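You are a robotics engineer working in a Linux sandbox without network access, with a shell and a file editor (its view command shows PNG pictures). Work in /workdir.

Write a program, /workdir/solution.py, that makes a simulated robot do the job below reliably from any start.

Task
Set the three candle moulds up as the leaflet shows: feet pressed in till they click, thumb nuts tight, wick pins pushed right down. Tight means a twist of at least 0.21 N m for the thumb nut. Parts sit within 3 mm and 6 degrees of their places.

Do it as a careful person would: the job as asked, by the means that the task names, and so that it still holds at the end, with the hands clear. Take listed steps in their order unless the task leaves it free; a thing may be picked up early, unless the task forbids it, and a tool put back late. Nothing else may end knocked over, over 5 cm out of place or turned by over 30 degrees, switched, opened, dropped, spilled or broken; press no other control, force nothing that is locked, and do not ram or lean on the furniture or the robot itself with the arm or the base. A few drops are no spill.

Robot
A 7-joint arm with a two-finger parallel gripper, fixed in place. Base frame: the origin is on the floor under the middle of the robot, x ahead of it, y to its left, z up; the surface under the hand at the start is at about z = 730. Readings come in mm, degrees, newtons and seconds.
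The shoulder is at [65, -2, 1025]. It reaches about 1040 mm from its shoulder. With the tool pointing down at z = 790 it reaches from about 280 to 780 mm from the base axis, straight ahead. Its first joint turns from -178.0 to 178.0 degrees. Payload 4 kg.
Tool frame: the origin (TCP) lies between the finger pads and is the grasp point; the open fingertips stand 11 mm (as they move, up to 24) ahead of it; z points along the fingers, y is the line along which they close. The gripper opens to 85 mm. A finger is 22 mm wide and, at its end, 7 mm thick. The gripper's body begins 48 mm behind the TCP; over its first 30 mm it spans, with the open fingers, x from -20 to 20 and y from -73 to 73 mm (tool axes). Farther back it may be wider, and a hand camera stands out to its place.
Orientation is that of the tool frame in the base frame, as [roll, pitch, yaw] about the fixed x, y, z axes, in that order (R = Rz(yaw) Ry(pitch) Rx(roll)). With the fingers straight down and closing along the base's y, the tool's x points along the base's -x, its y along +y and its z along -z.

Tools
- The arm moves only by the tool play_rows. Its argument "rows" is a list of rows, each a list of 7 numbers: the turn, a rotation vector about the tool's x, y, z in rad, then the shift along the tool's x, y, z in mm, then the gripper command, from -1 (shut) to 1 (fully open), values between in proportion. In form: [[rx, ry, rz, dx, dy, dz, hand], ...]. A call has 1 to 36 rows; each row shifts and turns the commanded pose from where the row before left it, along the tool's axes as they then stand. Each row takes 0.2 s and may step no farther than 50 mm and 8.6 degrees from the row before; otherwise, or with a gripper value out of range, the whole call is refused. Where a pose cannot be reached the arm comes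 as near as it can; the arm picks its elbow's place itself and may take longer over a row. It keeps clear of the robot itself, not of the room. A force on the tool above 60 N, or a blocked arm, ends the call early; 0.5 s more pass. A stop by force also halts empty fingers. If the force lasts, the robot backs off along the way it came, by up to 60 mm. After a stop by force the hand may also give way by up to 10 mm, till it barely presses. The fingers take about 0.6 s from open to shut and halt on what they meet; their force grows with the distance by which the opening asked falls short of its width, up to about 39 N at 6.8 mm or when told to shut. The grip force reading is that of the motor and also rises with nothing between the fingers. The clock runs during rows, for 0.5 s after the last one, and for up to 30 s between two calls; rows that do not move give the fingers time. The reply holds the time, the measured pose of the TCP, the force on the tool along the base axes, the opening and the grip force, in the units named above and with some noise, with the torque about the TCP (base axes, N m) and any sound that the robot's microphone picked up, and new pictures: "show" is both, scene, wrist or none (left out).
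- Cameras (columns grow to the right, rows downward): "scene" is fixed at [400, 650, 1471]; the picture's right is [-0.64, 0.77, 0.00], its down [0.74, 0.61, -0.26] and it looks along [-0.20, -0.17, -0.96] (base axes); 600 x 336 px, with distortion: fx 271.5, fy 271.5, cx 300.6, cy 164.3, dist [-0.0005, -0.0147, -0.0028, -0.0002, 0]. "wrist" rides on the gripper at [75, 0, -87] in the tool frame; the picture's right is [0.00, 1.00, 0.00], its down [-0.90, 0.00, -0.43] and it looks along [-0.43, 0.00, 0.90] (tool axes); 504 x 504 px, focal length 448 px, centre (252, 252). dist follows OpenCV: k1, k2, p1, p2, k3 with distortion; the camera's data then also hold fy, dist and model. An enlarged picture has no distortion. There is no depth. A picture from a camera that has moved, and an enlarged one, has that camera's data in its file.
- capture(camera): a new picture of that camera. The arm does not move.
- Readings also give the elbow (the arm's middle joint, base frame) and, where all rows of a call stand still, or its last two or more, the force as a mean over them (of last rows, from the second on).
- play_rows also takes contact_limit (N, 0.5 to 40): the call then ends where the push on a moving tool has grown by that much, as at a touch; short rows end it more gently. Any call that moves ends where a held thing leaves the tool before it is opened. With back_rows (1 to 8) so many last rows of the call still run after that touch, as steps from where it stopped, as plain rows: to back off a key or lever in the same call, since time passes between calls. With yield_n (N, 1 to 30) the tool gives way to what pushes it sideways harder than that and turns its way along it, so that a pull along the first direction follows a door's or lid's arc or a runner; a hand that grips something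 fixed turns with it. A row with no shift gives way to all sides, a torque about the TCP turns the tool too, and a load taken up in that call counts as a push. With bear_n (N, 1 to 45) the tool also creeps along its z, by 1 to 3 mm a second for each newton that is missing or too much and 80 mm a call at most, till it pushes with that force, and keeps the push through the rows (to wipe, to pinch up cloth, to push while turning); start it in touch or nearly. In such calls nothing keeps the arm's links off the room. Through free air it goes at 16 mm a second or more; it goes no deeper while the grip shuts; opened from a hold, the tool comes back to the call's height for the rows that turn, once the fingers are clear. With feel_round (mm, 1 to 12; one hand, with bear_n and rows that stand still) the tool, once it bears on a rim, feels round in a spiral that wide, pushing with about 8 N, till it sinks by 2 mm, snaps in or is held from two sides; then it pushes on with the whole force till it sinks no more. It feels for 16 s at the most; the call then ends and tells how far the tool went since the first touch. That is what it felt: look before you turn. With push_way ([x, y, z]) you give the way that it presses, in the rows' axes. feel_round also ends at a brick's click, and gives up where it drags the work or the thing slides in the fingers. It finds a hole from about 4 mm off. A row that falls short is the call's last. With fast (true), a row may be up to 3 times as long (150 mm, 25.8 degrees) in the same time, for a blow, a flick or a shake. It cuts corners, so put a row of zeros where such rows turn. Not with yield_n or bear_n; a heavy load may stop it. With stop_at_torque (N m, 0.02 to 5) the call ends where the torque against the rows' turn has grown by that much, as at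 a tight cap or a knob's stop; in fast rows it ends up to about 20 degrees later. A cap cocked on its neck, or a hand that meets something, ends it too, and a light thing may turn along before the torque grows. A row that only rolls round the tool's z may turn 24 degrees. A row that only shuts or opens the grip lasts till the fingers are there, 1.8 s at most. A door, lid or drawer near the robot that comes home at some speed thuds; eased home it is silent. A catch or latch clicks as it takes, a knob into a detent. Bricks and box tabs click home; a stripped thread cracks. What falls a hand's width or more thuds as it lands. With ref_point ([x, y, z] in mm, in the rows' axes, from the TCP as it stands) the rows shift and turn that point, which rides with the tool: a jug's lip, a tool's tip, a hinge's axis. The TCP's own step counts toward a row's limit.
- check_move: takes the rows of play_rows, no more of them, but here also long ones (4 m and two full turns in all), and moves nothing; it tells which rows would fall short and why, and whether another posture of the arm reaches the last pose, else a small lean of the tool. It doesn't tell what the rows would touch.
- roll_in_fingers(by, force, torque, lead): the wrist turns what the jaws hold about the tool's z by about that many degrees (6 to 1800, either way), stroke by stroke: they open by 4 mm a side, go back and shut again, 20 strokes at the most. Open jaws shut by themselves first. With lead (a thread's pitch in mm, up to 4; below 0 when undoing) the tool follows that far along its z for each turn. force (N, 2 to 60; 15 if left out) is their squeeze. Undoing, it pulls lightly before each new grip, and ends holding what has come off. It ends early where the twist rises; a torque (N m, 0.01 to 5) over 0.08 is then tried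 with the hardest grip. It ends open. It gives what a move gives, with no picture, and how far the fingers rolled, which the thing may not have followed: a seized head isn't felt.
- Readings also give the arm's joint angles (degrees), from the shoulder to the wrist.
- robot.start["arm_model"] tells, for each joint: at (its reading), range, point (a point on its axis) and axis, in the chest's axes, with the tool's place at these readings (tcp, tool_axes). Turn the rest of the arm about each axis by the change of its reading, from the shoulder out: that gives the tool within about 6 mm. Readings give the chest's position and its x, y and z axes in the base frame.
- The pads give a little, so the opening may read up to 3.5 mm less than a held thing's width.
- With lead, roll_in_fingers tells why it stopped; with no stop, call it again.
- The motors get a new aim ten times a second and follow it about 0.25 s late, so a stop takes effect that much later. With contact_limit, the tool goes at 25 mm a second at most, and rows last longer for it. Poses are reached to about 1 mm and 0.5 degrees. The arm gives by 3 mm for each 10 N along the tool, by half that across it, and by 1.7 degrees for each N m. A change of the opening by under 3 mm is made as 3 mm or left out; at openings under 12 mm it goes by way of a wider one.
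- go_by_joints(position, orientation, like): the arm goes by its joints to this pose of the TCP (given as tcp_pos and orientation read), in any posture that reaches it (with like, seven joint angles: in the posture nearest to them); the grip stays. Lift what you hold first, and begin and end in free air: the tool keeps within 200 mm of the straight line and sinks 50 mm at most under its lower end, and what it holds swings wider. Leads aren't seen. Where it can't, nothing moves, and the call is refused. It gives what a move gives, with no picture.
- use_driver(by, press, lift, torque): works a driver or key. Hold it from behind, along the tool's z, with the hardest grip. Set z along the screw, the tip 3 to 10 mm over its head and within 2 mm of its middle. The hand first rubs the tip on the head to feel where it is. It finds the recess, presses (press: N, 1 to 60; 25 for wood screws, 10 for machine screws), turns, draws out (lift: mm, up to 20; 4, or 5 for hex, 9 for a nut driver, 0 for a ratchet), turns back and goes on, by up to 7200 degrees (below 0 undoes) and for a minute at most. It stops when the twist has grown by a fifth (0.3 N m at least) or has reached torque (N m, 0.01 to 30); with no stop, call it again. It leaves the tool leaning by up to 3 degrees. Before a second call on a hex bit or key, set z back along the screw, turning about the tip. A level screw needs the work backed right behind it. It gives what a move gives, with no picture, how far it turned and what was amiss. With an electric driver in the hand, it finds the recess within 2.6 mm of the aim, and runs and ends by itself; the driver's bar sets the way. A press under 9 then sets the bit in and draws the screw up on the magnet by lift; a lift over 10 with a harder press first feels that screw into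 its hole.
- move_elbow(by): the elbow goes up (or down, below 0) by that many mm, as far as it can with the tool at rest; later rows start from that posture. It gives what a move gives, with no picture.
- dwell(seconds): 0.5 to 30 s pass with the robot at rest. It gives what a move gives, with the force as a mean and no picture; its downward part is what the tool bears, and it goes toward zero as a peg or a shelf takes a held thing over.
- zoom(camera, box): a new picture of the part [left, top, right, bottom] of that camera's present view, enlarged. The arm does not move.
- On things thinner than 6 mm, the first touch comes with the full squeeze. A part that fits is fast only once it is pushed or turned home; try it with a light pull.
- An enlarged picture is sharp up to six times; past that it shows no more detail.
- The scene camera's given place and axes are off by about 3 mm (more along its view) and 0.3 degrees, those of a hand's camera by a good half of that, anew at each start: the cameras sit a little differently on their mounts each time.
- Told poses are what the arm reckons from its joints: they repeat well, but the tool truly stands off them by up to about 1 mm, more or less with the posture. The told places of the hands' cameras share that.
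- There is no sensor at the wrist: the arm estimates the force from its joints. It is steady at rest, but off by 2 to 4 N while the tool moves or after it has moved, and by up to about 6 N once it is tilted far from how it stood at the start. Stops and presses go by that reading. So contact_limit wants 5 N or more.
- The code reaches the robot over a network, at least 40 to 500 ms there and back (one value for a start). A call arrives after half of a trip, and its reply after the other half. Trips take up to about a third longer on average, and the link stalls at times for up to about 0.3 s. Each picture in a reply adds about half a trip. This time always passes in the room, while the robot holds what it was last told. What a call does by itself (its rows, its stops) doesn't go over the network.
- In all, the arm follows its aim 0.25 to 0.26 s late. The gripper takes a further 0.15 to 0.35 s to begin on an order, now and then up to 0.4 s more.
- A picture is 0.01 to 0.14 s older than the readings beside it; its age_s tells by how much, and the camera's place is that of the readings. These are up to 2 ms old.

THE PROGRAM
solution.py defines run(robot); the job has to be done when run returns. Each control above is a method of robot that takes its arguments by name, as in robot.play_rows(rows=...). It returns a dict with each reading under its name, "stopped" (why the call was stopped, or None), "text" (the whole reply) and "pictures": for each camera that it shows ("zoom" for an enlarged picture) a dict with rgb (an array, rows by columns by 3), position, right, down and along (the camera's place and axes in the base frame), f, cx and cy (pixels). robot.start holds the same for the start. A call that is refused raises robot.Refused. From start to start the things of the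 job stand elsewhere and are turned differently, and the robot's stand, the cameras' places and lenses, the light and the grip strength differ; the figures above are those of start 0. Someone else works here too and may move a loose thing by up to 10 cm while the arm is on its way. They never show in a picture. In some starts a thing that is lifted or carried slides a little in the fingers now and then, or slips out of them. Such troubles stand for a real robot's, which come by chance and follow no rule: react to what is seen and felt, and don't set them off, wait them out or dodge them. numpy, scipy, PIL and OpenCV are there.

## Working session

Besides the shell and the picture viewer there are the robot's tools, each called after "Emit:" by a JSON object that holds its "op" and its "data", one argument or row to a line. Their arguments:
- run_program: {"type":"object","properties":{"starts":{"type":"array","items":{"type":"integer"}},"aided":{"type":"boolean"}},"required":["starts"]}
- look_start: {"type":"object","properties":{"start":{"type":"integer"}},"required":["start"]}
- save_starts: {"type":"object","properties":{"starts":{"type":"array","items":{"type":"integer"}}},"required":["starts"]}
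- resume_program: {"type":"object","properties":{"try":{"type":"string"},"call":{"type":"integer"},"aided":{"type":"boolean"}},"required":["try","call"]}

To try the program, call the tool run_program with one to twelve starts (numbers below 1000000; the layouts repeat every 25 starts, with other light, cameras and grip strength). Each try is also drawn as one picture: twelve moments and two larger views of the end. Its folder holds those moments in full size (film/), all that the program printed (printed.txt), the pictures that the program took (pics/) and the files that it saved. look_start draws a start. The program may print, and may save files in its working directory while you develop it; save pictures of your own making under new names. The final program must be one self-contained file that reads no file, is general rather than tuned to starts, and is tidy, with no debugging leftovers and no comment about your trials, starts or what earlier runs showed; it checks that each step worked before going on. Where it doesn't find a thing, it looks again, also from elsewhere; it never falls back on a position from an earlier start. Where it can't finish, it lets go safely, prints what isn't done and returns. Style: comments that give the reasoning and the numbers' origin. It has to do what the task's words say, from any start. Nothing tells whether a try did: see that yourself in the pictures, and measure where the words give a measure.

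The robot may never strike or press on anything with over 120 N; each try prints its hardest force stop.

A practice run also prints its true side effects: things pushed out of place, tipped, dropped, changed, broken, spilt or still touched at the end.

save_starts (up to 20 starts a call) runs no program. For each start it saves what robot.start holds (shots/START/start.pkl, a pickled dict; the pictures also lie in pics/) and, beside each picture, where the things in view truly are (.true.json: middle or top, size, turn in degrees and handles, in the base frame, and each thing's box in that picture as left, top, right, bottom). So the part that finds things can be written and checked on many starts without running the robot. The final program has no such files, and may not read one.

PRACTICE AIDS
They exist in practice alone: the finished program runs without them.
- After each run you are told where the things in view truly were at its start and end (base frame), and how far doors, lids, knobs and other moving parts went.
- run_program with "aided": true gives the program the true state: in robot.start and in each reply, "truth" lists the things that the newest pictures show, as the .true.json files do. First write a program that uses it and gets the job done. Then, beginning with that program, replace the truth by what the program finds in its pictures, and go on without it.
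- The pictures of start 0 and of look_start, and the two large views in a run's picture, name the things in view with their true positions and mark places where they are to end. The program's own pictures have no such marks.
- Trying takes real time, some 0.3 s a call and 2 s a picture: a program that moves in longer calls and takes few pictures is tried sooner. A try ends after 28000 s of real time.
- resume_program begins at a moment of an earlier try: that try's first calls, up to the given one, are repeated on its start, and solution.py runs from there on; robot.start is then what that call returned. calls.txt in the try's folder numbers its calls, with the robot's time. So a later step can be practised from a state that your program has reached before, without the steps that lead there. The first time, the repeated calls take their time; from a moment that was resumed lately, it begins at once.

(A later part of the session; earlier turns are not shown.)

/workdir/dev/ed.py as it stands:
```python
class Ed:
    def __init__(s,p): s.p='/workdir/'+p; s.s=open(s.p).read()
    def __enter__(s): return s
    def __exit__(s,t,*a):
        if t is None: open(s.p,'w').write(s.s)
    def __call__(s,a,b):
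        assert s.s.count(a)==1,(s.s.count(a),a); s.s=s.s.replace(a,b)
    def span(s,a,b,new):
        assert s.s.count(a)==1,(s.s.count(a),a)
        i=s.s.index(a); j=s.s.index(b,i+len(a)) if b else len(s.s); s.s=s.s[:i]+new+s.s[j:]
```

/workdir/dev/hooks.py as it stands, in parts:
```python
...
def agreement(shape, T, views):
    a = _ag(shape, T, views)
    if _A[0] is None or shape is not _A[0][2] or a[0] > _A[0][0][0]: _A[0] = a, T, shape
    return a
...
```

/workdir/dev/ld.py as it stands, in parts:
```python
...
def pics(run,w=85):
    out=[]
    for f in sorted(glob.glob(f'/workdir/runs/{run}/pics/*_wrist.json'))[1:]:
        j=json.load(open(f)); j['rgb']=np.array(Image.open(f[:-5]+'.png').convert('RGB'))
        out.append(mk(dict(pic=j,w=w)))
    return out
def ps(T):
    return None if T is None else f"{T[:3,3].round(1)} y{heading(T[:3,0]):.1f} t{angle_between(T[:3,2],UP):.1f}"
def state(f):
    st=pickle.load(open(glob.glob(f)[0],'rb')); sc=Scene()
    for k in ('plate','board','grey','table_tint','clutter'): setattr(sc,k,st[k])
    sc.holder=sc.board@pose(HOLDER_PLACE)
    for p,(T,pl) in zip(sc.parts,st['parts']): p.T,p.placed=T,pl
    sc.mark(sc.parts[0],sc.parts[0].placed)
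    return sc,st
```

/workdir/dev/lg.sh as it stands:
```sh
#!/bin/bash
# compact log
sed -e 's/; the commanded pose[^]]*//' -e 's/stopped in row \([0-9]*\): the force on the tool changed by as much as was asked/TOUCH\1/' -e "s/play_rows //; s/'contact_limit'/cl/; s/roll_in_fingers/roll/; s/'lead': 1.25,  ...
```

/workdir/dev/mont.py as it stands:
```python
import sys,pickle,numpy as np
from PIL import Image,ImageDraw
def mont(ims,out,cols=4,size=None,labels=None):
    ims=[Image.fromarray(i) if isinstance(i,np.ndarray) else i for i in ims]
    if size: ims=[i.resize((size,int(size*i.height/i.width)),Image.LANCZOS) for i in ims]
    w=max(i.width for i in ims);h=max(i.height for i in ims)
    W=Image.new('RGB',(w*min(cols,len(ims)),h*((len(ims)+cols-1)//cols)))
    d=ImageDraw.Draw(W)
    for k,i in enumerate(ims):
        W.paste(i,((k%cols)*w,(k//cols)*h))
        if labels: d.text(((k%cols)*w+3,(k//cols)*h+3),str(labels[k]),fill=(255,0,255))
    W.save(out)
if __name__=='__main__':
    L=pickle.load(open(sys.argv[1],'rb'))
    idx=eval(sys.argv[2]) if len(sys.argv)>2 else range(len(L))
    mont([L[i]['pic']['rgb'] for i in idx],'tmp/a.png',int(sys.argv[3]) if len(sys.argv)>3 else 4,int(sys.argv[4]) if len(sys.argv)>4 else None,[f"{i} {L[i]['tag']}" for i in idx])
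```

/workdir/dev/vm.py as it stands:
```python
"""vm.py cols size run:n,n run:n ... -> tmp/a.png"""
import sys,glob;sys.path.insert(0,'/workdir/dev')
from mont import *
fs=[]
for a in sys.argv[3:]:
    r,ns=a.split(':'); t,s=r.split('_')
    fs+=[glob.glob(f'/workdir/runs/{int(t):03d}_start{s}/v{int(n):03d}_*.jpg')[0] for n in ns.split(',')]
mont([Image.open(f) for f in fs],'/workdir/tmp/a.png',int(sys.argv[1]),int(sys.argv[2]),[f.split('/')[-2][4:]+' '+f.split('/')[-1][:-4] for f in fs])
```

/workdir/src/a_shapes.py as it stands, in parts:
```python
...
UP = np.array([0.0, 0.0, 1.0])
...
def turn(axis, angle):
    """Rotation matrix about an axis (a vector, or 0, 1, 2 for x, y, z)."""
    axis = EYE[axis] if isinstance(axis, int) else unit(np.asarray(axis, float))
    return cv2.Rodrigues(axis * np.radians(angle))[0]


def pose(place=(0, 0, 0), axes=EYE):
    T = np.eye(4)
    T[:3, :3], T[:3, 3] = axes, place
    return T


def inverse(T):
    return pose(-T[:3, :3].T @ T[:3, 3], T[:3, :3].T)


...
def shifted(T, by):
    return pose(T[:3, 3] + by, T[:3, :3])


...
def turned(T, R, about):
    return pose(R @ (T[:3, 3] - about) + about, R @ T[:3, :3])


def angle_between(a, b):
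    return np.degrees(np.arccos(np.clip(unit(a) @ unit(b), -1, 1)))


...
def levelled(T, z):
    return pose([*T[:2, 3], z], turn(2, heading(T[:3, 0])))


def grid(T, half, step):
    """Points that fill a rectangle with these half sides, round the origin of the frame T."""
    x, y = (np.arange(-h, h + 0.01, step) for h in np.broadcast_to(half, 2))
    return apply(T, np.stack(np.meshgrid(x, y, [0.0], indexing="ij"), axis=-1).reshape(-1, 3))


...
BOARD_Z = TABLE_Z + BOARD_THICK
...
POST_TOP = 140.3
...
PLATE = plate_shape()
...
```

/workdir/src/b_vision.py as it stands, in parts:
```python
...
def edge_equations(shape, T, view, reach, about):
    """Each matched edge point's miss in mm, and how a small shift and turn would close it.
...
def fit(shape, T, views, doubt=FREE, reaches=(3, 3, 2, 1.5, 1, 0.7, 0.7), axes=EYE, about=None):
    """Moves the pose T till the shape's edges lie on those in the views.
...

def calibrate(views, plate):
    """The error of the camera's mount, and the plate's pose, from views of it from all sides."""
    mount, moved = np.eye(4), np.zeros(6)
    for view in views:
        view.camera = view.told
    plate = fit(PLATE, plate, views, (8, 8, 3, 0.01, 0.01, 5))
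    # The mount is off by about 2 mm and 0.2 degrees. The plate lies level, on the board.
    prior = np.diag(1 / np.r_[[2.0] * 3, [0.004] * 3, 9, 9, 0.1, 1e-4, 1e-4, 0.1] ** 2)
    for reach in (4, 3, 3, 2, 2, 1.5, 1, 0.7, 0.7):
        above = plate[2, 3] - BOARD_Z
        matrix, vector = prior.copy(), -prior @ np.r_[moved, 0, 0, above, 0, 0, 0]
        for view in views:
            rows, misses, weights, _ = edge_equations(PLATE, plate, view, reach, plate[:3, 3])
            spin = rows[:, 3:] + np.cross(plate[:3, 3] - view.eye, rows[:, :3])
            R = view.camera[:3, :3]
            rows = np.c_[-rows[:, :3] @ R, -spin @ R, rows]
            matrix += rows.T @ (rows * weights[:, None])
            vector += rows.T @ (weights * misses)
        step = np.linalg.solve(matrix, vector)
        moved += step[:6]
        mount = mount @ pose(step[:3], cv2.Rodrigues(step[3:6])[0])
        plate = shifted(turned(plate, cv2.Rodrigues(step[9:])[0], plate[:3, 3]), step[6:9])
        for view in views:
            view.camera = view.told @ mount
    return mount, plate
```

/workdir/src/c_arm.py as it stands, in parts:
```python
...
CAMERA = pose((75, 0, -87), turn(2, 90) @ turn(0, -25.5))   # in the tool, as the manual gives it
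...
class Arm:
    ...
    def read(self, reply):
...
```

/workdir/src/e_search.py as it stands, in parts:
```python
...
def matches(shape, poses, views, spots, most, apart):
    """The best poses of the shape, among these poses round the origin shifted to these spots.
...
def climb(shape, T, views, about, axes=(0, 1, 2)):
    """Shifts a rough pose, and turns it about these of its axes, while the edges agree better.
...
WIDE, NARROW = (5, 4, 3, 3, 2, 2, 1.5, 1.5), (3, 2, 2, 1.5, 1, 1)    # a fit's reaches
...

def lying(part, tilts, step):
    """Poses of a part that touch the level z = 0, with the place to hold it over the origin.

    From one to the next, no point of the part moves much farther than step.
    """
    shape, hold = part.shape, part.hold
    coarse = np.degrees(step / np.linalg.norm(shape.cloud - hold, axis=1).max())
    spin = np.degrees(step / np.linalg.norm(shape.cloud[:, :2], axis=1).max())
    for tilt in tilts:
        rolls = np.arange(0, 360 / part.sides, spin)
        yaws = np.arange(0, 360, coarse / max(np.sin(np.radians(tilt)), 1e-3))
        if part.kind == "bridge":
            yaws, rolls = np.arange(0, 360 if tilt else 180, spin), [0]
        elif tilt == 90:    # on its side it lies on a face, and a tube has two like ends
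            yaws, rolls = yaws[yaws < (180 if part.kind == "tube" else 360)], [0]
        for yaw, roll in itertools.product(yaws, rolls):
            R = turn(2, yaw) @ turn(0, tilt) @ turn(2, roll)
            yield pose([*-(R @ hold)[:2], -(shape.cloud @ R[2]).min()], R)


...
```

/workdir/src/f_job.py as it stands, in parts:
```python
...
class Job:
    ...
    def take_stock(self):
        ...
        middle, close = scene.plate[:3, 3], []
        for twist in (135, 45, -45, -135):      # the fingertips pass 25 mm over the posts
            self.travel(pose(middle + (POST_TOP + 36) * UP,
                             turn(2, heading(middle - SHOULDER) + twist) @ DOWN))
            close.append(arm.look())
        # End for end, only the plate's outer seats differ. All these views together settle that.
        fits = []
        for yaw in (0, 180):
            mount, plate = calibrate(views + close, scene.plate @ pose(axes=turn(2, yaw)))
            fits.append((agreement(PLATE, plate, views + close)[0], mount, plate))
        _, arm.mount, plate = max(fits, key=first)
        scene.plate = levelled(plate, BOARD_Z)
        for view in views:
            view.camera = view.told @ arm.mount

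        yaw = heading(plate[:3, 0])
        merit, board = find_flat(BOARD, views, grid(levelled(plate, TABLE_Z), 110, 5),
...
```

View /workdir/tmp/a.png

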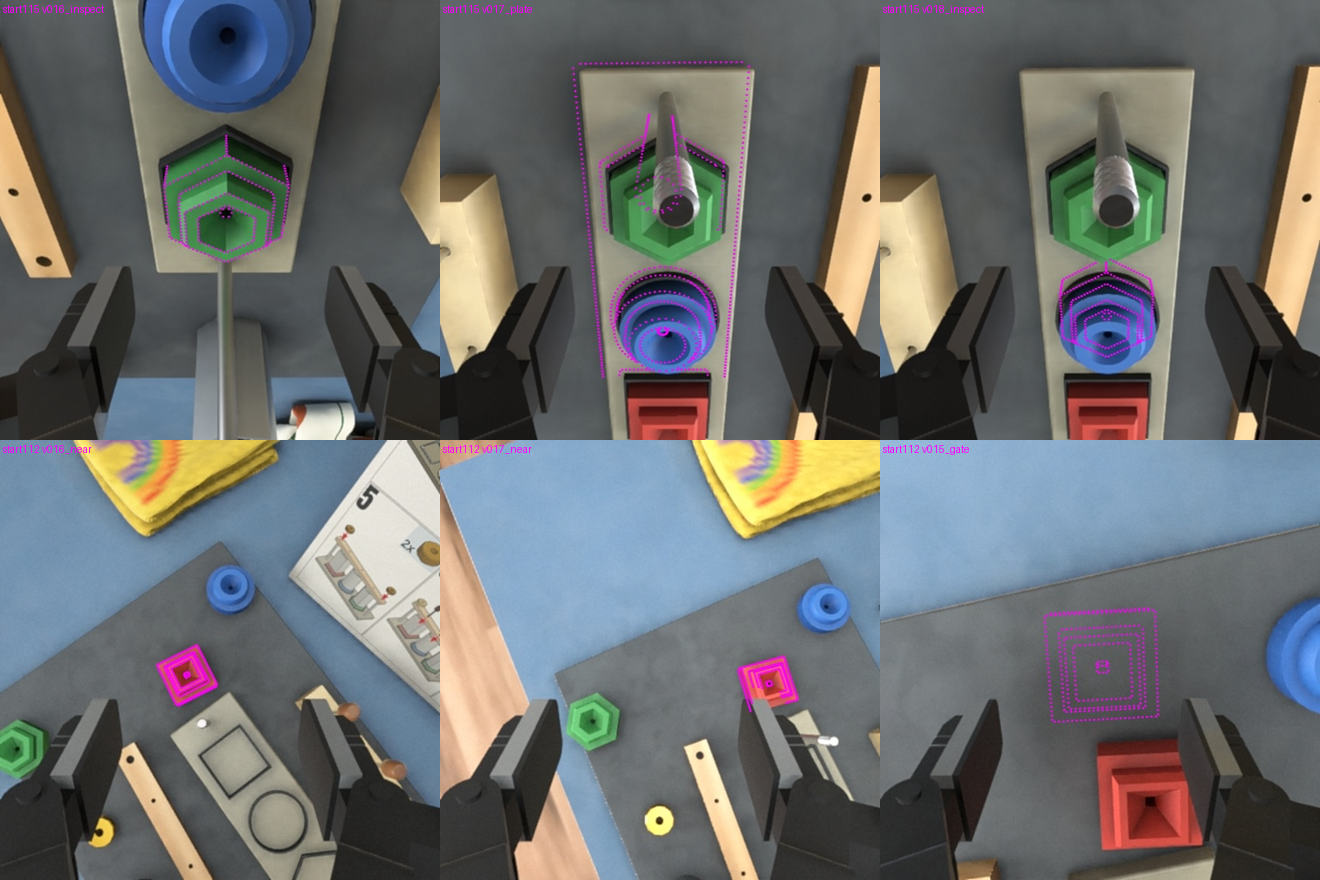

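```bash
cd /workdir && cat > tmp/c1.py <<'E'
exec(open('dev/ld.py').read())
import re
def getcal(run):
    vs=pics(run); 
    # survey = 8 views then 4 close
    i=[k for k,v in enumerate(vs[:30]) if abs((v.told@inverse(CAMERA))[2,3]-(739+POST_TOP+36))<4 and angle_between((v.told@inverse(CAMERA))[:3,2],-UP)<2][0]
    return vs[i-8:i],vs[i:i+4]
if __name__=='__main__':
  for run,xy in (('027_start104',(450,420)),('027_start112',(450,420)),('027_start115',(550,320)),('027_start100',(450,320))):
    views,close=getcal(run); sc,st=state(sorted(glob.glob(f'runs/{run}/state_*'))[0])
    for v in views+close: v.camera=v.told@st['mount']
    print(run,'run mount',st['mount'][:3,3],ps(sc.plate),[round(float(agreement(PLATE,sc.plate,[v])[0]),2) for v in views+close])
    P=pose([*xy,739],sc.plate[:3,:3])
    m,A=calibrate(views+close,P)
    print('   again',m[:3,3],np.degrees(cv2.Rodrigues(m[:3,:3])[0].ravel()),ps(A),[round(float(agreement(PLATE,A,[v])[0]),2) for v in views+close])
    for v in views+close: v.camera=v.told
    for v in close:
        F=climb(PLATE,P,[v],(0,0,0),axes=[2]); F=fit(PLATE,F,[v],(8,8,3,.01,.01,5),WIDE); print('     ',ps(F),np.round(agreement(PLATE,F,[v]),2),(v.told@inverse(CAMERA))[:3,0].round(1))
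E
python tmp/c1.py
```

```text
027_start104 run mount [-1.5  -0.35  2.03] [448.9 418.6 739. ] y-90.0 t0.0 [0.57, 0.82, 0.83, 0.75, 0.51, 0.78, 0.84, 0.84, 0.49, 0.73, 0.5, 0.35]
   again [0.62 0.5  0.9 ] [ 0.31  0.06 -0.31] [449.3 419.4 738.9] y-90.0 t0.0 [0.71, 0.82, 0.83, 0.06, 0.42, 0.7, 0.82, 0.65, 0.39, 0.56, 0.55, 0.22]
      [452.2 417.8 741.2] y-90.3 t0.0 [  0.98 697.  ] [-1. -0.  0.]
      [448.8 417.9 741.5] y-90.2 t0.0 [  0.98 596.  ] [-0.  1.  0.]
      [449.2 421.1 741.3] y-90.3 t0.0 [  0.9 674. ] [1. 0. 0.]
      [452.2 420.9 741.3] y-90.3 t0.0 [  0.98 603.  ] [ 0. -1.  0.]
027_start112 run mount [-1.41  4.   -1.47] [450.  423.3 739. ] y-89.9 t0.0 [0.0, 0.73, 0.75, 0.12, 0.39, 0.77, 0.83, 0.0, 0.46, 0.31, 0.77, 0.31]
   again [-0.64  5.24 -2.91] [ 0.77  0.22 -0.19] [449.8 420.3 738.9] y-90.0 t0.0 [0.0, 0.44, 0.44, 0.05, 0.36, 0.49, 0.54, 0.0, 0.51, 0.24, 0.41, 0.45]
      [449.1 416.7 737.1] y-90.1 t0.0 [  0.87 684.  ] [-1. -0.  0.]
      [446.2 421.7 737. ] y-90.1 t0.0 [  0.98 601.  ] [-0.  1. -0.]
      [451.  424.3 737.1] y-90.1 t0.0 [  0.84 690.  ] [ 1.  0. -0.]
      [453.7 419.6 737.3] y-90.0 t0.0 [  0.98 596.  ] [ 0. -1.  0.]
027_start115 run mount [-1.75  1.72  0.43] [552.  318.6 739. ] y-90.1 t0.0 [0.66, 0.79, 0.74, 0.78, 0.42, 0.82, 0.94, 0.68, 0.45, 0.96, 0.37, 0.22]
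   again [-5.57 -2.07  0.48] [-0.35  0.52  0.02] [550.8 319.9 739. ] y-90.0 t0.0 [0.12, 0.32, 0.19, 0.37, 0.27, 0.4, 0.47, 0.55, 0.83, 0.93, 0.8, 0.91]
      [551.9 322.9 739.2] y-90.2 t0.0 [  0.89 680.  ] [-1.   0.2 -0. ]
      [553.8 318.7 739.4] y-90.2 t0.0 [  0.97 599.  ] [ 0.2  1.  -0. ]
      [550.  317.  739.3] y-90.0 t0.0 [  0.86 710.  ] [ 1.  -0.2 -0. ]
      [547.6 320.8 739.9] y-90.1 t0.0 [  0.96 614.  ] [-0.2 -1.  -0. ]
027_start100 run mount [ 0.97  1.88 -0.39] [449.5 319.5 739. ] y-90.0 t0.0 [0.73, 0.85, 0.8, 0.75, 0.52, 0.83, 0.82, 0.58, 0.86, 0.97, 0.87, 0.99]
   again [ 0.97  1.88 -0.39] [-0.09 -0.04  0.07] [449.5 319.5 738.9] y-90.0 t0.0 [0.71, 0.85, 0.81, 0.75, 0.55, 0.84, 0.82, 0.58, 0.86, 0.98, 0.87, 0.99]
      [447.6 318.7 737.5] y-89.9 t0.0 [  0.87 695.  ] [-1.   0.1 -0. ]
      [448.9 321.5 737.6] y-89.9 t0.0 [  0.97 598.  ] [0.1 1.  0. ]
      [451.4 320.3 737.5] y-89.9 t0.0 [  0.87 696.  ] [ 1.  -0.1  0. ]
      [450.  317.6 737.1] y-89.9 t0.0 [  0.98 597.  ] [-0.1 -1.   0. ]
```

```bash
cd /workdir && echo "#### 111"; dev/lg.sh 027_start111 150 | grep -v "glide miss" | sed -n '/== bridge/,$p' | head -32; echo "#### 107"; dev/lg.sh 027_start107 200 | grep -v "glide miss" | awk '$1>=290' | grep -v "^ *[0-9]* [0-9]* \(gate\|took\|grasp\)" | head -64
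```

```text
#### 111
 214 363 == bridge [354.1 200.4 739. ] y85.3 t0.0 real 399s
 214 363 grasp (0.0, 0.0, 0.0, 0.0) direct lean 0
 217 368 gate bridge 0.87 moved [0. 0.1 0. ] tilt 0.0 v30
 223 377 took 24.0
 225 380 held [ 0.81 96. ] slid [ 0.2 0.2 -0.1] 1.4 [v31]
 229 384 held [ 0.84 82. ] slid [9.5 0. 1. ] 0.2 [v32]
 234 390 * {cl: 6} [450.7, 361.2, 906.3] F [2.0, -0.7, 0.3] w 24.0 [TOUCH5]
 236 392 held [ 0.88 73. ] slid [-5.4 0. -6.7] 1.2 [v33]
 240 396 held [ 0.81 73. ] slid [-0.1 -0.1 -0.6] 4.3 [v34]
 245 401 * {cl: 6} [450.4, 364.7, 906.1] F [1.3, -0.2, 1.4] w 24.0 [TOUCH4]
 247 403 held [ 0.85 74. ] slid [5.5 0.1 7. ] 0.6 [v35]
 251 406 held [ 0.83 69. ] slid [ 0.5 0. -0.3] 0.4 [v36]
 256 412 * {cl: 6} [450.9, 358.3, 905.9] F [1.5, -1.0, -0.5] w 24.0 [TOUCH5]
 258 414 held [ 0.84 73. ] slid [-0.3 -0.1 -0.1] 0.1 [v37]
 262 417 held [ 0.84 73. ] slid [-4.2 -0. -1.6] 1.2 [v38]
 267 424 * {cl: 6} [450.4, 362.5, 906.1] F [0.5, 0.5, 2.1] w 24.0 [TOUCH4]
 268 425 !! TROUBLE Trouble(the bridge doesnt go in) put_in:1493 < install:1559 < finish:1684 < attend_to:1672
 268 425 !! TROUBLE Trouble(there is no room to set the bridge down) hover:1429 < stand_up:1442 < recover:1661 < attend_to:1671
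 268 425 !! TROUBLE Trouble(there is no room to set the bridge down) hover:1429 < stand_up:1442 < recover:1661 < attend_to:1671
 268 425 !! TROUBLE Trouble(there is no room to set the bridge down) hover:1429 < stand_up:1442 < recover:1661 < attend_to:1671
 268 425 !! TROUBLE Trouble(there is no room to set the bridge down) hover:1429 < stand_up:1442 < recover:1661 < attend_to:1671
 268 425 !! TROUBLE Trouble(there is no room to set the bridge down) hover:1429 < stand_up:1442 < recover:1661 < attend_to:1671
 269 432 * {cl: 5} [451.0, 363.1, 906.1] F [0.7, -0.1, 1.0] w 24.0 [TOUCH8]
#### 107
 292 423 * {cl: 6} [499.8, 494.4, 895.4] F [2.3, -1.1, -1.0] w 28.9 [TOUCH9]
 295 426 inspect 6.1 [ 0.82 156. ] [-0.5 -0.3 6.1] y29.7 t0.6 v45
 299 432 inspect 7.07 [ 0.94 156. ] [ 0.1 -0.2 7.1] y29.1 t0.9 v46
 304 496 * roll {by: 750, torque: 0.08} [500.0, 494.1, 897.9] F [-0.6, 1.3, 1.0] w 44.5 [fingers rolled: 750.0, strokes: 6]
 309 501 inspect 4.84 [ 0.87 156. ] [-0.1 0. 4.8] y32.2 t0.2 v47
 314 564 * roll {by: 750, torque: 0.08} [499.9, 494.4, 895.8] F [-0.9, 0.8, -0.3] w 44.5 [fingers rolled: 750.0, strokes: 6]
 319 570 inspect 2.57 [ 0.89 156. ] [-0.2 0.1 2.6] y33.1 t0.3 v48
 324 609 * roll {by: np.float64(508.85), torque: 0.08} [500.0, 494.3, 894.3] F [1.0, 0.9, -0.4] w 44.5 [fingers rolled: 509.0, strokes: 4]
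 329 618 inspect 0.95 [ 0.88 156. ] [-0.3 0.1 1. ] y34.2 t0.1 v49
 329 618 == thumb nut [333.7 439.9 739. ] y-41.7 t0.0 real 594s
 339 633 * {} [334.6, 440.2, 922.4] F [0.9, 1.1, -0.2] w 0.0 [stopped in row 4: the held thing left the tool]
 339 633 !! TROUBLE Trouble(the thumb nut slipped out) check:1201 < travel:1209 < hover:1430 < put_in:1472 < install:1559 < finish:1684 < attend_to:1672
 345 642 find thumb nut 2 [(0.66, [327, 395, 747], 0), (0.6, [327, 395, 747], 0), (0.6, [327, 395, 747], 0), (0.48, [327, 395, 746], 178)] 1s [v51, v52]
 352 655 find thumb nut 2 [(0.65, [327, 395, 746], 2), (0.64, [326, 395, 744], 9), (0.63, [327, 394, 747], 0), (0.6, [327, 394, 747], 0)] 1s [v54, v55]
 366 676 held [ 0.83 154. ] slid [-1.9 -0.2 4.4] 2.0 [v58]
 370 679 held [ 0.84 153. ] slid [-0.2 -0. 0.3] 0.7 [v59]
 375 686 * {cl: 6} [501.3, 245.4, 891.6] F [0.7, 1.3, 0.8] w 29.3 [TOUCH15]
 378 688 inspect -4.39 [ 0.77 147. ] [ 0.2 0.3 -4.4] y30.0 t0.4 v60
 382 693 inspect -4.62 [ 0.78 148. ] [ 0.3 0.4 -4.6] y30.6 t0.2 v61
 382 693 == thumb nut [499. 494.2 863.5] y-55.8 t0.0 real 638s
 386 697 inspect -4.65 [ 0.82 147. ] [ 0.2 0.4 -4.7] y30.3 t0.7 v62
 391 739 * roll {by: 450, torque: 0.05} [501.3, 246.4, 897.7] F [1.4, 1.6, -0.9] w 16.0 [fingers rolled: 380.0, strokes: 3, stopped: the grip shut on nothing]
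 396 744 inspect -4.18 [ 0.68 148. ] [-0.4 -0.2 -4.2] y30.6 t0.9 v63
 401 771 * roll {by: 450, torque: 0.05} [500.1, 245.9, 897.9] F [1.0, 0.4, -0.3] w 15.6 [fingers rolled: 200.0, strokes: 2, stopped: the grip shut on nothing]
 406 776 inspect -4.85 [ 0.74 148. ] [ 0.3 -0.1 -4.8] y25.8 t0.5 v64
 411 814 * roll {by: 450, torque: 0.05} [499.9, 245.5, 898.7] F [-1.5, 1.6, 0.8] w 24.3 [fingers rolled: 450.0, strokes: 4]
 412 815 !! TROUBLE Trouble(a thumb nut doesnt get tight) turned_to:1631 < tighten:1633 < attend_to:1672
 418 823 plate [ 0.61 646. ] moved [ 0.1 -0. 0.8] v65
 418 823 inspect -5.64 [ 0.74 146. ] [ 0.4 0.6 -5.6] y25.8 t0.6 v66
 423 861 * roll {by: 450, torque: 0.05} [499.2, 245.9, 898.3] F [0.4, 0.0, 2.7] w 24.3 [fingers rolled: 450.0, strokes: 4]
 428 868 plate [ 0.6 642. ] moved [ 0.1 -0.3 0.2] v67
 428 868 inspect -5.57 [ 0.73 147. ] [ 0.3 0.5 -5.6] y22.8 t0.1 v68
 433 905 * roll {by: 450, torque: 0.05} [499.5, 245.2, 898.2] F [0.4, 0.5, 0.0] w 24.3 [fingers rolled: 450.0, strokes: 4]
 438 912 plate [ 0.61 667. ] moved [ 0.1 -0.1 0. ] v69
 438 912 inspect -5.54 [ 0.75 147. ] [-0.1 0. -5.5] y18.8 t0.2 v70
 443 950 * roll {by: 450, torque: 0.05} [499.4, 245.8, 898.4] F [0.2, 0.5, -0.6] w 24.3 [fingers rolled: 450.0, strokes: 4]
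 444 952 !! TROUBLE Trouble(a thumb nut doesnt get tight) turned_to:1631 < tighten:1633 < attend_to:1672
 450 959 inspect -5.21 [ 0.75 147. ] [ 0.3 0.1 -5.2] y16.1 t0.0 v71
 455 986 * roll {by: 450, torque: 0.05} [500.3, 245.8, 898.1] F [1.6, 1.6, 1.2] w 15.6 [fingers rolled: 200.0, strokes: 2, stopped: the grip shut on nothing]
 460 991 inspect -4.72 [ 0.74 147. ] [ 0.1 -0.2 -4.7] y24.4 t0.3 v72
 465 1028 * roll {by: 450, torque: 0.05} [498.8, 244.7, 897.6] F [0.7, 0.0, 0.8] w 24.3 [fingers rolled: 450.0, strokes: 4]
 470 1036 inspect -4.1 [ 0.74 148. ] [ 0.3 -0.1 -4.1] y24.2 t0.5 v73
 475 1074 * roll {by: 450, torque: 0.05} [499.5, 246.1, 893.0] F [1.0, 0.0, 0.5] w 44.5 [fingers rolled: 450.0, strokes: 4]
 476 1075 !! TROUBLE Trouble(a thumb nut doesnt get tight) turned_to:1631 < tighten:1633 < attend_to:1672
 482 1083 inspect -4.96 [ 0.8 147. ] [ 0.4 0.2 -5. ] y21.9 t0.6 v74
 487 1121 * roll {by: 450, torque: 0.05} [499.5, 245.1, 892.1] F [1.9, 0.5, -0.3] w 44.5 [fingers rolled: 450.0, strokes: 4]
 492 1128 inspect -4.82 [ 0.79 147. ] [ 0.3 -0. -4.8] y18.2 t0.1 v75
 497 1167 * roll {by: 450, torque: 0.05} [499.2, 244.9, 897.4] F [0.5, -0.4, 0.7] w 24.3 [fingers rolled: 450.0, strokes: 4]
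 502 1174 plate [ 0.6 665. ] moved [ 0.1 -0.3 0.6] v76
 502 1174 inspect None [ 0.34 149. ] [ 0.7 -1.2 -0.2] y16.5 t0.3 v77
 502 1174 !! TROUBLE Trouble(the thumb nut doesnt sit in its place) inspect:1519 < _inspect:1816 < over_nut:1593 < turned_to:1628 < tighten:1633 < attend_to:1672
 508 1180 plate [ 0.61 680. ] moved [0.1 0.1 0.1] v78
 508 1180 inspect None [ 0.27 156. ] [ 0.3 -0.7 1.4] y16.1 t0.6 v79
 508 1180 !! TROUBLE Trouble(the thumb nut doesnt sit in its place) inspect:1519 < _inspect:1816 < over_nut:1593 < turned_to:1628 < tighten:1633 < attend_to:1672
 514 1186 inspect None [ 0.31 149. ] [ 0.6 -1.2 -0.3] y16.4 t0.7 v80
 514 1186 !! TROUBLE Trouble(the thumb nut doesnt sit in its place) inspect:1519 < _inspect:1816 < over_nut:1593 < turned_to:1628 < tighten:1633 < attend_to:1672
 520 1192 plate [ 0.62 678. ] moved [-0.2 -0.2 0. ] v81
 520 1192 inspect None [ 0.31 156. ] [ 0.3 -0.7 1.4] y16.9 t0.4 v82
```

```bash
cd /workdir && python dev/vm.py 4 400 27_107:51,52,57,58,60,62 27_111:31,32,33,34,35,38
```

```text
(no output)
```

View /workdir/tmp/a.png

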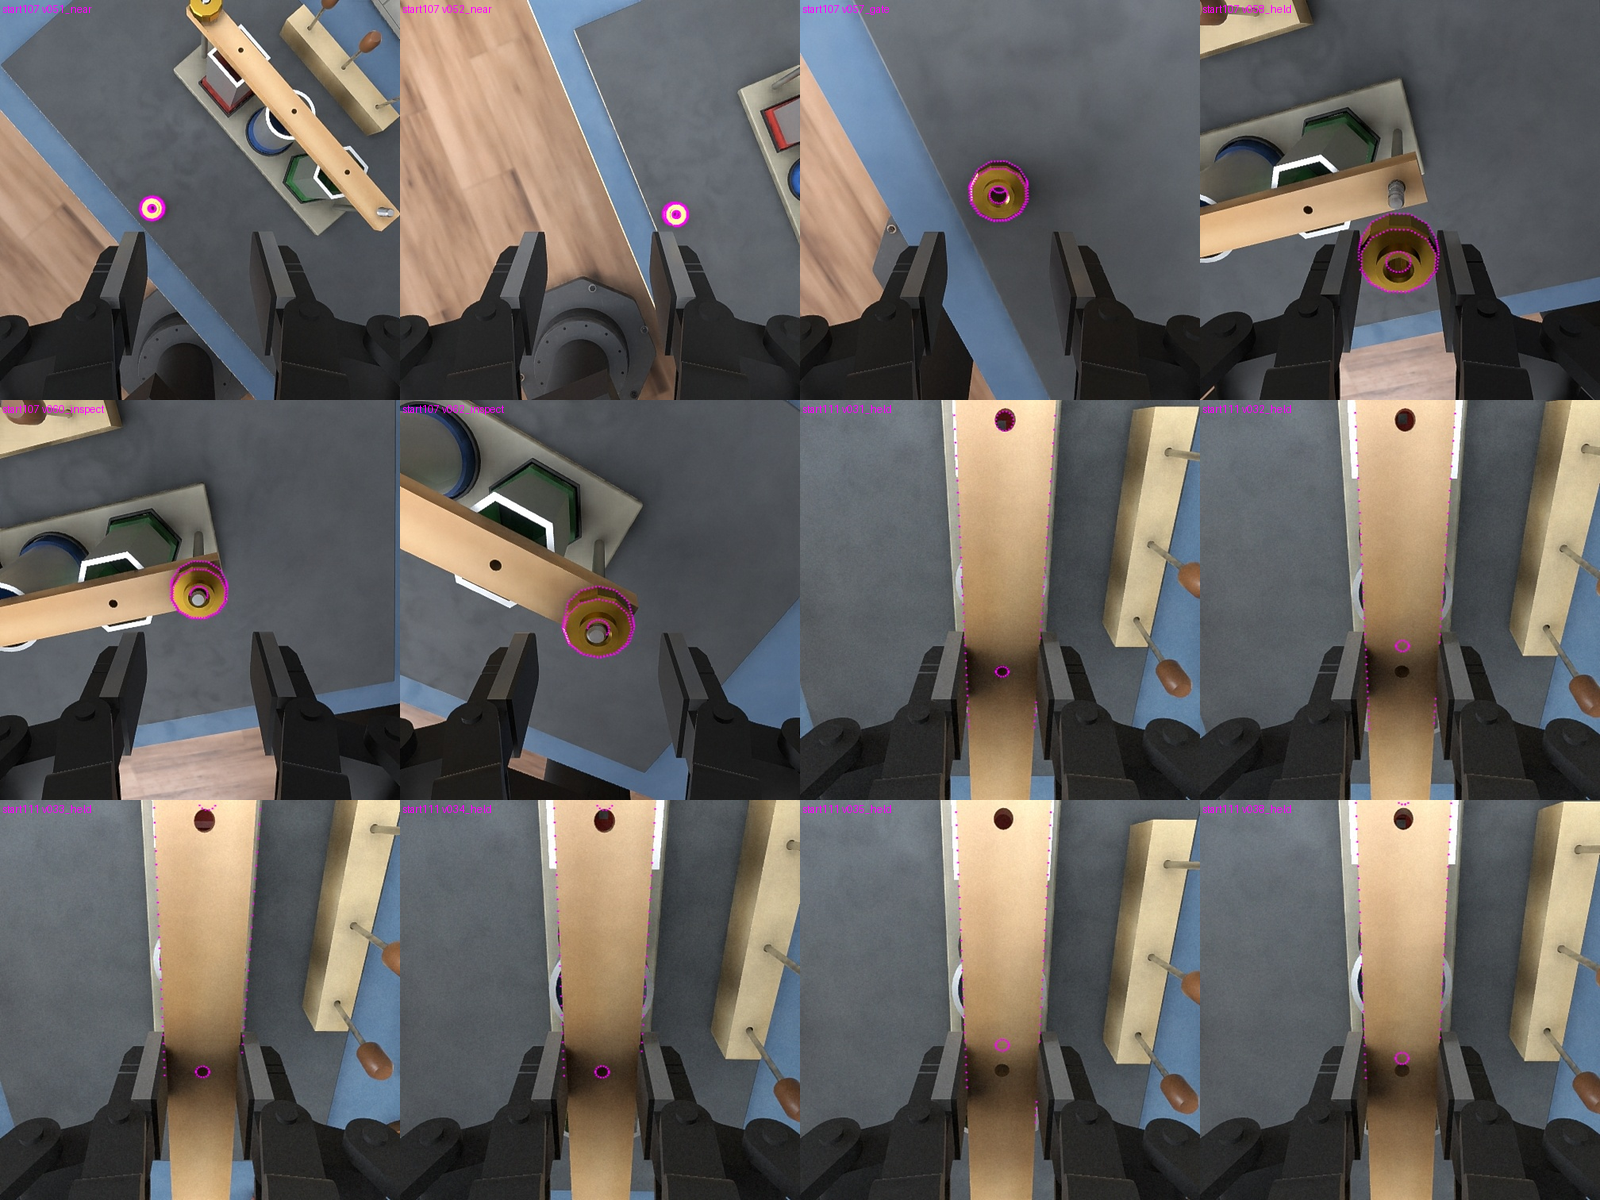

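```bash
cd /workdir && dev/lg.sh 027_start104 150 | grep -v "glide miss" | sed -n '/== wick pin/,$p' | sed -n '1,48p' | cut -c1-130; for s in 105 113 107 100; do echo "## $s"; dev/lg.sh 027_start$s 190 | grep -B1 -A3 -E "left the tool|didnt get" | cut -c1-170 | head -7; done
```

```text
 628 1338 == wick pin [553.1 420.6 739. ] y-86.8 t0.7 real 1170s
 628 1338 grasp (0.0, 0.0, 0.0, 0.0) direct lean 1
 631 1344 gate wick pin 0.75 moved [-0.2 -0.6 -0. ] tilt 1.1 v120
 637 1352 took 14.7
 640 1355 held [ 0.8 204. ] slid [-0.1 -1.4 -0.1] 2.0 [v121, v122]
 645 1358 held [ 0.89 209. ] slid [-0.1 -0.4 -0.1] 0.2 [v123, v124]
 650 1364 * {cl: 6} [450.3, 492.0, 989.9] F [-0.7, 0.1, 1.1] w 14.7 [TOUCH5]
 653 1365 held [ 0.89 205. ] slid [-0. 0.1 0.1] 0.3 [v125, v126]
 658 1368 held [ 0.87 208. ] slid [-0.1 -0.1 0.1] 0.1 [v127, v128]
 663 1374 * {cl: 6} [451.0, 493.0, 990.2] F [0.7, -1.0, 0.9] w 14.7 [TOUCH6]
 665 1386 * {cl: 14} [449.8, 492.2, 890.6] F [-0.2, -1.1, 0.7] w 14.7 [TOUCH19]
 668 1389 inspect -1.38 [ 0.75 53. ] [ 0.2 -0.1 -1.4] y-0.1 t0.0 v129
 674 1399 * {cl: 12} [448.3, 492.5, 906.5] F [0.3, -0.1, -0.9] w 0.0 [TOUCH10]
 676 1401 pressed -0.64
 676 1401 == wick pin [553.5 480.7 739. ] y-89.6 t1.2 real 1209s
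 676 1401 grasp (0.0, 7.5, 0.0, 0.0) direct lean 8
 679 1410 gate wick pin 0.7 moved [1.1 0.7 0. ] tilt 0.3 v130
 685 1418 took 14.7
 688 1425 held [ 0.87 171. ] slid [ 0.1 -1.8 -0.5] 0.4 [v131, v132]
 688 1425 plate [ 0.45 1445. ] moved [ 1.1 -1.3 -0. ] v133
 693 1428 held [ 0.82 171. ] slid [ 0.1 -0.1 -0.2] 0.1 [v134, v135]
 699 1444 * {cl: 6} [453.7, 416.0, 889.1] F [-1.4, -1.0, 0.4] w 14.7 [TOUCH18]
 702 1446 inspect None [ 0.38 69. ] [0.1 0.3 2.2] y157.8 t0.5 v136
 702 1446 !! TROUBLE Trouble(the wick pin doesnt sit in its place) inspect:1519 < _inspect:1816 < install:1560 < finish:1684 < att
 708 1456 find wick pin 2 [(0.75, [450, 419, 823], 0)] 0s [v137, v138]
 708 1456 grasp (0.0, 0.0, 1.0, 0.0) direct lean 0
 711 1463 gate wick pin 0.66 moved [-1.4 -2.2 -5.4] tilt 0.1 v139
 711 1463 grasp (0.0, 0.0, 2.0, 0.0) direct lean 0
 714 1473 gate wick pin 0.72 moved [-0.6 4.9 -0. ] tilt 0.3 v140
 720 1481 took 15.3
 723 1484 held [ 0.88 220. ] slid [ 0. -1.6 -3.3] 1.4 [v141, v142]
 723 1484 plate [ 0.47 1489. ] moved [-0.2 0.2 -0.3] v143
 728 1487 held [ 0.87 223. ] slid [ 0.1 -0.1 -0.2] 0.0 [v144, v145]
 728 1487 plate [ 0.49 1456. ] moved [-0.1 -0. 0. ] v146
 733 1493 * {cl: 6} [447.8, 415.0, 991.7] F [-0.6, -0.3, 3.4] w 14.7 [TOUCH5]
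 734 1495 * {cl: 14} [448.3, 415.4, 991.4] F [-1.0, -0.2, 0.3] w 15.3 [TOUCH9]
 737 1496 held [ 0.89 218. ] slid [ 0.1 -0.1 -0.4] 0.2 [v147, v148]
 737 1496 plate [ 0.51 1538. ] moved [0.1 0.1 0.4] v149
 742 1500 held [ 0.88 218. ] slid [ 0.1 0.1 -0.2] 0.2 [v150, v151]
 742 1500 plate [ 0.51 1458. ] moved [ 0.3 0.1 -0.3] v152
 747 1505 * {cl: 6} [447.2, 415.6, 991.5] F [-0.1, -0.9, 0.8] w 14.7 [TOUCH6]
 748 1507 * {cl: 14} [448.4, 416.5, 991.4] F [-1.5, 0.1, 1.3] w 15.3 [TOUCH7]
 751 1509 held [ 0.88 216. ] slid [ 0.1 -0.1 -0.3] 0.1 [v153, v154]
 751 1509 plate [ 0.5 1505. ] moved [-0.1 -0.2 -0.1] v155
 756 1512 held [ 0.87 215. ] slid [ 0.1 0. -0.2] 0.1 [v156, v157]
 756 1512 plate [ 0.51 1437. ] moved [-0.1 0.1 -0.1] v158
 761 1518 * {cl: 6} [447.9, 415.7, 991.4] F [-1.9, -0.9, 0.9] w 15.3 [TOUCH5]
 764 1519 held [ 0.89 215. ] slid [ 0.1 0. -0.1] 0.2 [v159, v160]
## 105
 74 160 * {cl: 25} [451.1, 394.9, 803.4] F [1.4, 1.1, 2.8] w 19.2 [heard: snap, TOUCH10]
 75 161 * {} [450.3, 394.9, 811.0] F [2.4, 1.6, 0.5] w 24.3 [stopped in row 1: the held thing left the tool]
 76 162 pressed 0.69
 77 162 inspect 0.72 [ 0.89 206. ] [-0.6 0. 0.7] y-179.5 t0.2 v7
 77 162 == round foot [482.9 520.4 739. ] y0.9 t0.0 real 288s
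## 113
 219 380 took 45.3
 220 381 * {} [510.4, 226.6, 867.8] F [0.7, 1.1, -0.2] w 0.0 [stopped in row 1: the held thing left the tool]
 220 381 !! TROUBLE Trouble(the six-sided tube slipped out) check:1201 < travel:1209 < hover:1430 < put_in:1472 < install:1559 < finish:1684 < attend_to:1672
 226 392 find six-sided tube 2 [(0.82, [505, 219, 779], 0)] 0s [v29, v30]
 226 392 grasp (0.0, -7.5, 0.0, 0.0) direct lean 7
## 107
 47 106 gate square foot 0.87 moved [-0.2 -0.1 -0.5] tilt 0.0 v3
 53 113 * {} [351.3, 149.3, 814.7] F [0.8, 1.2, -1.9] w 38.0 [stopped in row 6: the held thing left the tool]
 53 113 !! TROUBLE Trouble(the square foot slipped out) check:1201 < take:1419 < install:1553 < finish:1684 < attend_to:1672
 59 123 find square foot 2 [(0.81, [352, 147, 753], 0)] 1s [v4, v5]
 59 123 grasp (0.0, 0.0, 0.0, 0.0) direct lean 0
--
 338 632 took 28.9
## 100
 236 376 gate thumb nut 0.7 moved [ 0. -0.3 0. ] tilt 0.0 v34
 241 382 !! TROUBLE Trouble(the fingers didnt get the thumb nut) take:1416 < install:1553 < finish:1684 < attend_to:1672
 247 393 find thumb nut 2 [(0.78, [287, 118, 747], 0)] 0s [v35, v36]
 247 393 grasp (15.0, -7.5, 0.0, 0.0) direct lean 8
 250 399 gate thumb nut 0.76 moved [-0.2 -0.4 -0. ] tilt 0.0 v37
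```

```bash
cd /workdir && python - <<'E'
import sys; sys.path.insert(0,'dev')
from ed import Ed
s=open('src/b_vision.py').read()
i=s.index('\n\ndef calibrate(')
cal=s[i:]
open('src/b_vision.py','w').write(s[:i])
new='''

def calibrate(survey, close, plate):
    """The error of the camera's mount, and the plate's pose.

    close holds four views of the plate with the hand turned by quarters. Each alone puts the plate
    off its place by the mount's error, which turns with the hand; so their mean is a good start.
    """
    views, seeming = survey + close, []
    for view in views:
        view.camera = view.told
    for view in close:
        T, = matches(PLATE, [pose(axes=plate[:3, :3])], [view], grid(plate, 14, 2), 1, 20) or [plate]
        T = climb(PLATE, T, [view], (0, 0, 0), axes=[2])
        seeming.append(fit(PLATE, T, [view], (8, 8, 3, 0.01, 0.01, 5), WIDE))
    plate = levelled(np.mean(seeming, axis=0), BOARD_Z)
    mount = pose(np.mean([(plate - T)[:3, 3] @ view.told[:3, :3]
                          for T, view in zip(seeming, close)], axis=0))
    moved = np.r_[mount[:3, 3], 0, 0, 0]
    # The mount is off by about 2 mm and 0.2 degrees. The plate lies level, on the board.
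    prior = np.diag(1 / np.r_[[2.0] * 3, [0.004] * 3, 9, 9, 0.1, 1e-4, 1e-4, 0.1] ** 2)
    for reach in (3, 2, 2, 1.5, 1, 0.7, 0.7):
        above = plate[2, 3] - BOARD_Z
        matrix, vector = prior.copy(), -prior @ np.r_[moved, 0, 0, above, 0, 0, 0]
        for view in views:
            view.camera = view.told @ mount
            rows, misses, weights, _ = edge_equations(PLATE, plate, view, reach, plate[:3, 3])
            spin = rows[:, 3:] + np.cross(plate[:3, 3] - view.eye, rows[:, :3])
            R = view.camera[:3, :3]
            rows = np.c_[-rows[:, :3] @ R, -spin @ R, rows]
            matrix += rows.T @ (rows * weights[:, None])
            vector += rows.T @ (weights * misses)
        step = np.linalg.solve(matrix, vector)
        moved += step[:6]
        mount = mount @ pose(step[:3], cv2.Rodrigues(step[3:6])[0])
        plate = shifted(turned(plate, cv2.Rodrigues(step[9:])[0], plate[:3, 3]), step[6:9])
    return mount, plate


def lying('''
with Ed('src/e_search.py') as r:
    r('\n\ndef lying(',new)
with Ed('src/f_job.py') as r:
    r("calibrate(views + close, scene","calibrate(views, close, scene")
E
tail -3 src/b_vision.py; cat > tmp/c2.py <<'E'
exec(open('tmp/c1.py').read().split("if __name__")[0])
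rng=np.random.default_rng(0)
for d in sorted(glob.glob('runs/02[67]*'))[int(sys.argv[1])::2]:
    run=d[5:]; views,close=getcal(run); sc,st=state(sorted(glob.glob(f'runs/{run}/state_*'))[0]); out=[]
    a=rng.uniform(0,360); P0=shifted(sc.plate,turn(2,a)@[6,0,0])@pose(axes=turn(2,rng.uniform(-.7,.7)))
    for yaw in (0,180):
        m,A=calibrate(views,close,P0@pose(axes=turn(2,yaw))); out.append((agreement(PLATE,A,views+close)[0],m,A,[round(float(agreement(PLATE,A,[v])[0]),2) for v in close]))
    s,m,A,c=out[0]
    print(run[4:],'%.2f/%.2f'%(s,out[1][0]),m[:3,3],np.degrees(cv2.Rodrigues(m[:3,:3])[0].ravel()),A[:2,3].round(1),c,'was',st['mount'][:3,3],flush=True)
E
python tmp/c2.py 0 > tmp/o0.txt & python tmp/c2.py 1 > tmp/o1.txt; wait; cat tmp/o0.txt tmp/o1.txt
```

```text
        moved += step
        T = shifted(turned(T, cv2.Rodrigues(step[3:])[0], pivot), step[:3])
    return T
start1 0.87/0.54 [ 0.02  0.2  -2.4 ] [0.04 0.24 0.11] [500.8 370.1] [0.91, 0.98, 0.86, 0.98] was [ 0.03  0.2  -2.4 ]
start18 0.89/0.55 [ 0.64 -0.16 -0.48] [ 0.05 -0.02 -0.04] [500.3 419. ] [0.89, 0.98, 0.88, 0.98] was [ 0.63 -0.16 -0.49]
start20 0.87/0.55 [ 0.13 -0.06  1.66] [-0.12 -0.18 -0.05] [329.8 500. ] [0.97, 0.87, 0.99, 0.93] was [ 0.13 -0.06  1.65]
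start100 0.87/0.53 [ 0.97  1.88 -0.4 ] [-0.09 -0.04  0.07] [449.5 319.5] [0.86, 0.98, 0.87, 0.99] was [ 0.97  1.88 -0.39]
start104 0.89/0.56 [ 1.12 -1.43  1.65] [ 0.19  0.16 -0.2 ] [450.6 419.4] [0.96, 0.99, 0.9, 0.98] was [-1.5  -0.35  2.03]
start106 0.87/0.56 [ 0.29 -0.19  1.76] [-0.03  0.02  0.2 ] [450.2 420.7] [0.92, 0.98, 0.85, 0.97] was [ 0.29 -0.19  1.76]
start108 0.87/0.53 [-0.27 -0.3   0.19] [-0.09  0.08  0.03] [500.8 370.5] [0.92, 0.98, 0.88, 0.99] was [-0.27 -0.3   0.19]
start111 0.87/0.54 [-0.62  0.32  3.35] [-0.12 -0.01 -0.13] [450.1 369.3] [0.93, 0.97, 0.87, 0.98] was [-0.62  0.32  3.35]
start113 0.89/0.56 [-1.01  0.15 -0.75] [-0.01  0.05  0.06] [500.6 419.2] [0.94, 0.97, 0.9, 0.99] was [-1.01  0.15 -0.75]
start14 0.87/0.53 [-0.75 -1.02  0.94] [0.09 0.01 0.17] [449.2 369.7] [0.93, 0.98, 0.88, 0.97] was [-0.75 -1.02  0.93]
start2 0.87/0.53 [0.15 0.03 1.04] [ 0.13 -0.06  0.12] [449.7 369.2] [0.85, 0.97, 0.88, 0.98] was [0.15 0.03 1.04]
start22 0.90/0.56 [-0.79  0.63  3.17] [-0.14 -0.06 -0.04] [600.4  69.3] [0.98, 0.97, 0.85, 0.97] was [-0.78  0.63  3.17]
start103 0.89/0.55 [-0.05 -0.15  1.43] [ 0.12  0.07 -0.06] [498.9 319.7] [0.94, 0.98, 0.88, 0.99] was [-0.05 -0.16  1.44]
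start105 0.87/0.54 [-0.14  0.19  0.11] [-0.16  0.06 -0.14] [449.8 319.4] [0.9, 0.98, 0.88, 0.98] was [-0.14  0.18  0.11]
start107 0.88/0.55 [ 0.36  1.38 -1.84] [-0.01  0.    0.01] [498.8 369.9] [0.92, 0.98, 0.88, 0.99] was [ 0.36  1.38 -1.85]
start109 0.87/0.53 [ 0.93 -0.61 -2.92] [-0.06 -0.1   0.15] [449.9 369. ] [0.91, 0.99, 0.86, 0.9] was [ 0.93 -0.61 -2.92]
start112 0.87/0.55 [ 2.92  1.75 -1.21] [-0.02  0.17  0.  ] [450.  420.6] [0.87, 0.98, 0.83, 0.98] was [-1.41  4.   -1.47]
start115 0.87/0.54 [-3.09 -0.11  0.13] [ 0.07 -0.01 -0.07] [550.8 319.8] [0.89, 0.96, 0.81, 0.93] was [-1.75  1.72  0.43]
```

```bash
cd /workdir && ls runs/027_start111/pics | tail -6; tail -3 runs/027_start111/calls.txt | cut -c1-200; grep -n capture runs/027_start111/calls.txt | tail -3 | cut -c1-200; cat runs/027_start111/pics/$(ls runs/027_start111/pics | grep json | tail -1) | tr -d '\n ' | cut -c1-500; tail -2 runs/027_start111/arm.txt
```

```text
288_wrist.json
288_wrist.png
295_wrist.json
295_wrist.png
299_wrist.json
299_wrist.png
270 433.8 s play_rows
271 435.3 s play_rows
272 436.6 s play_rows
251:251 406.7 s capture
258:258 414.1 s capture
262:262 417.5 s capture
{"position":[449.5,427.3,1010.5],"right":[1.0,-0.0016,0.004],"down":[-0.0029,-0.928,0.3726],"along":[0.0031,-0.3726,-0.928],"f":448.4,"cx":252.0,"cy":252.0,"age_s":0.05}
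271 play_rows 3 435.3 [450.6, 358.0, 966.2] [-179.9, -4.7, 90.2] [1.9, 0.4, -2.1] [-0.07, 0.1, -0.09] 34.5 [54.1, 32.2, 23.3, 79.7, -17.4, 68.6, 62.0] None
272 play_rows 3 436.6 [451.0, 357.2, 1069.4] [-179.9, -4.7, 90.2] [1.1, -0.4, -1.0] [0.05, 0.08, -0.11] 34.5 [54.0, 29.0, 25.2, 65.6, -16.0, 85.5, 59.3] None
```

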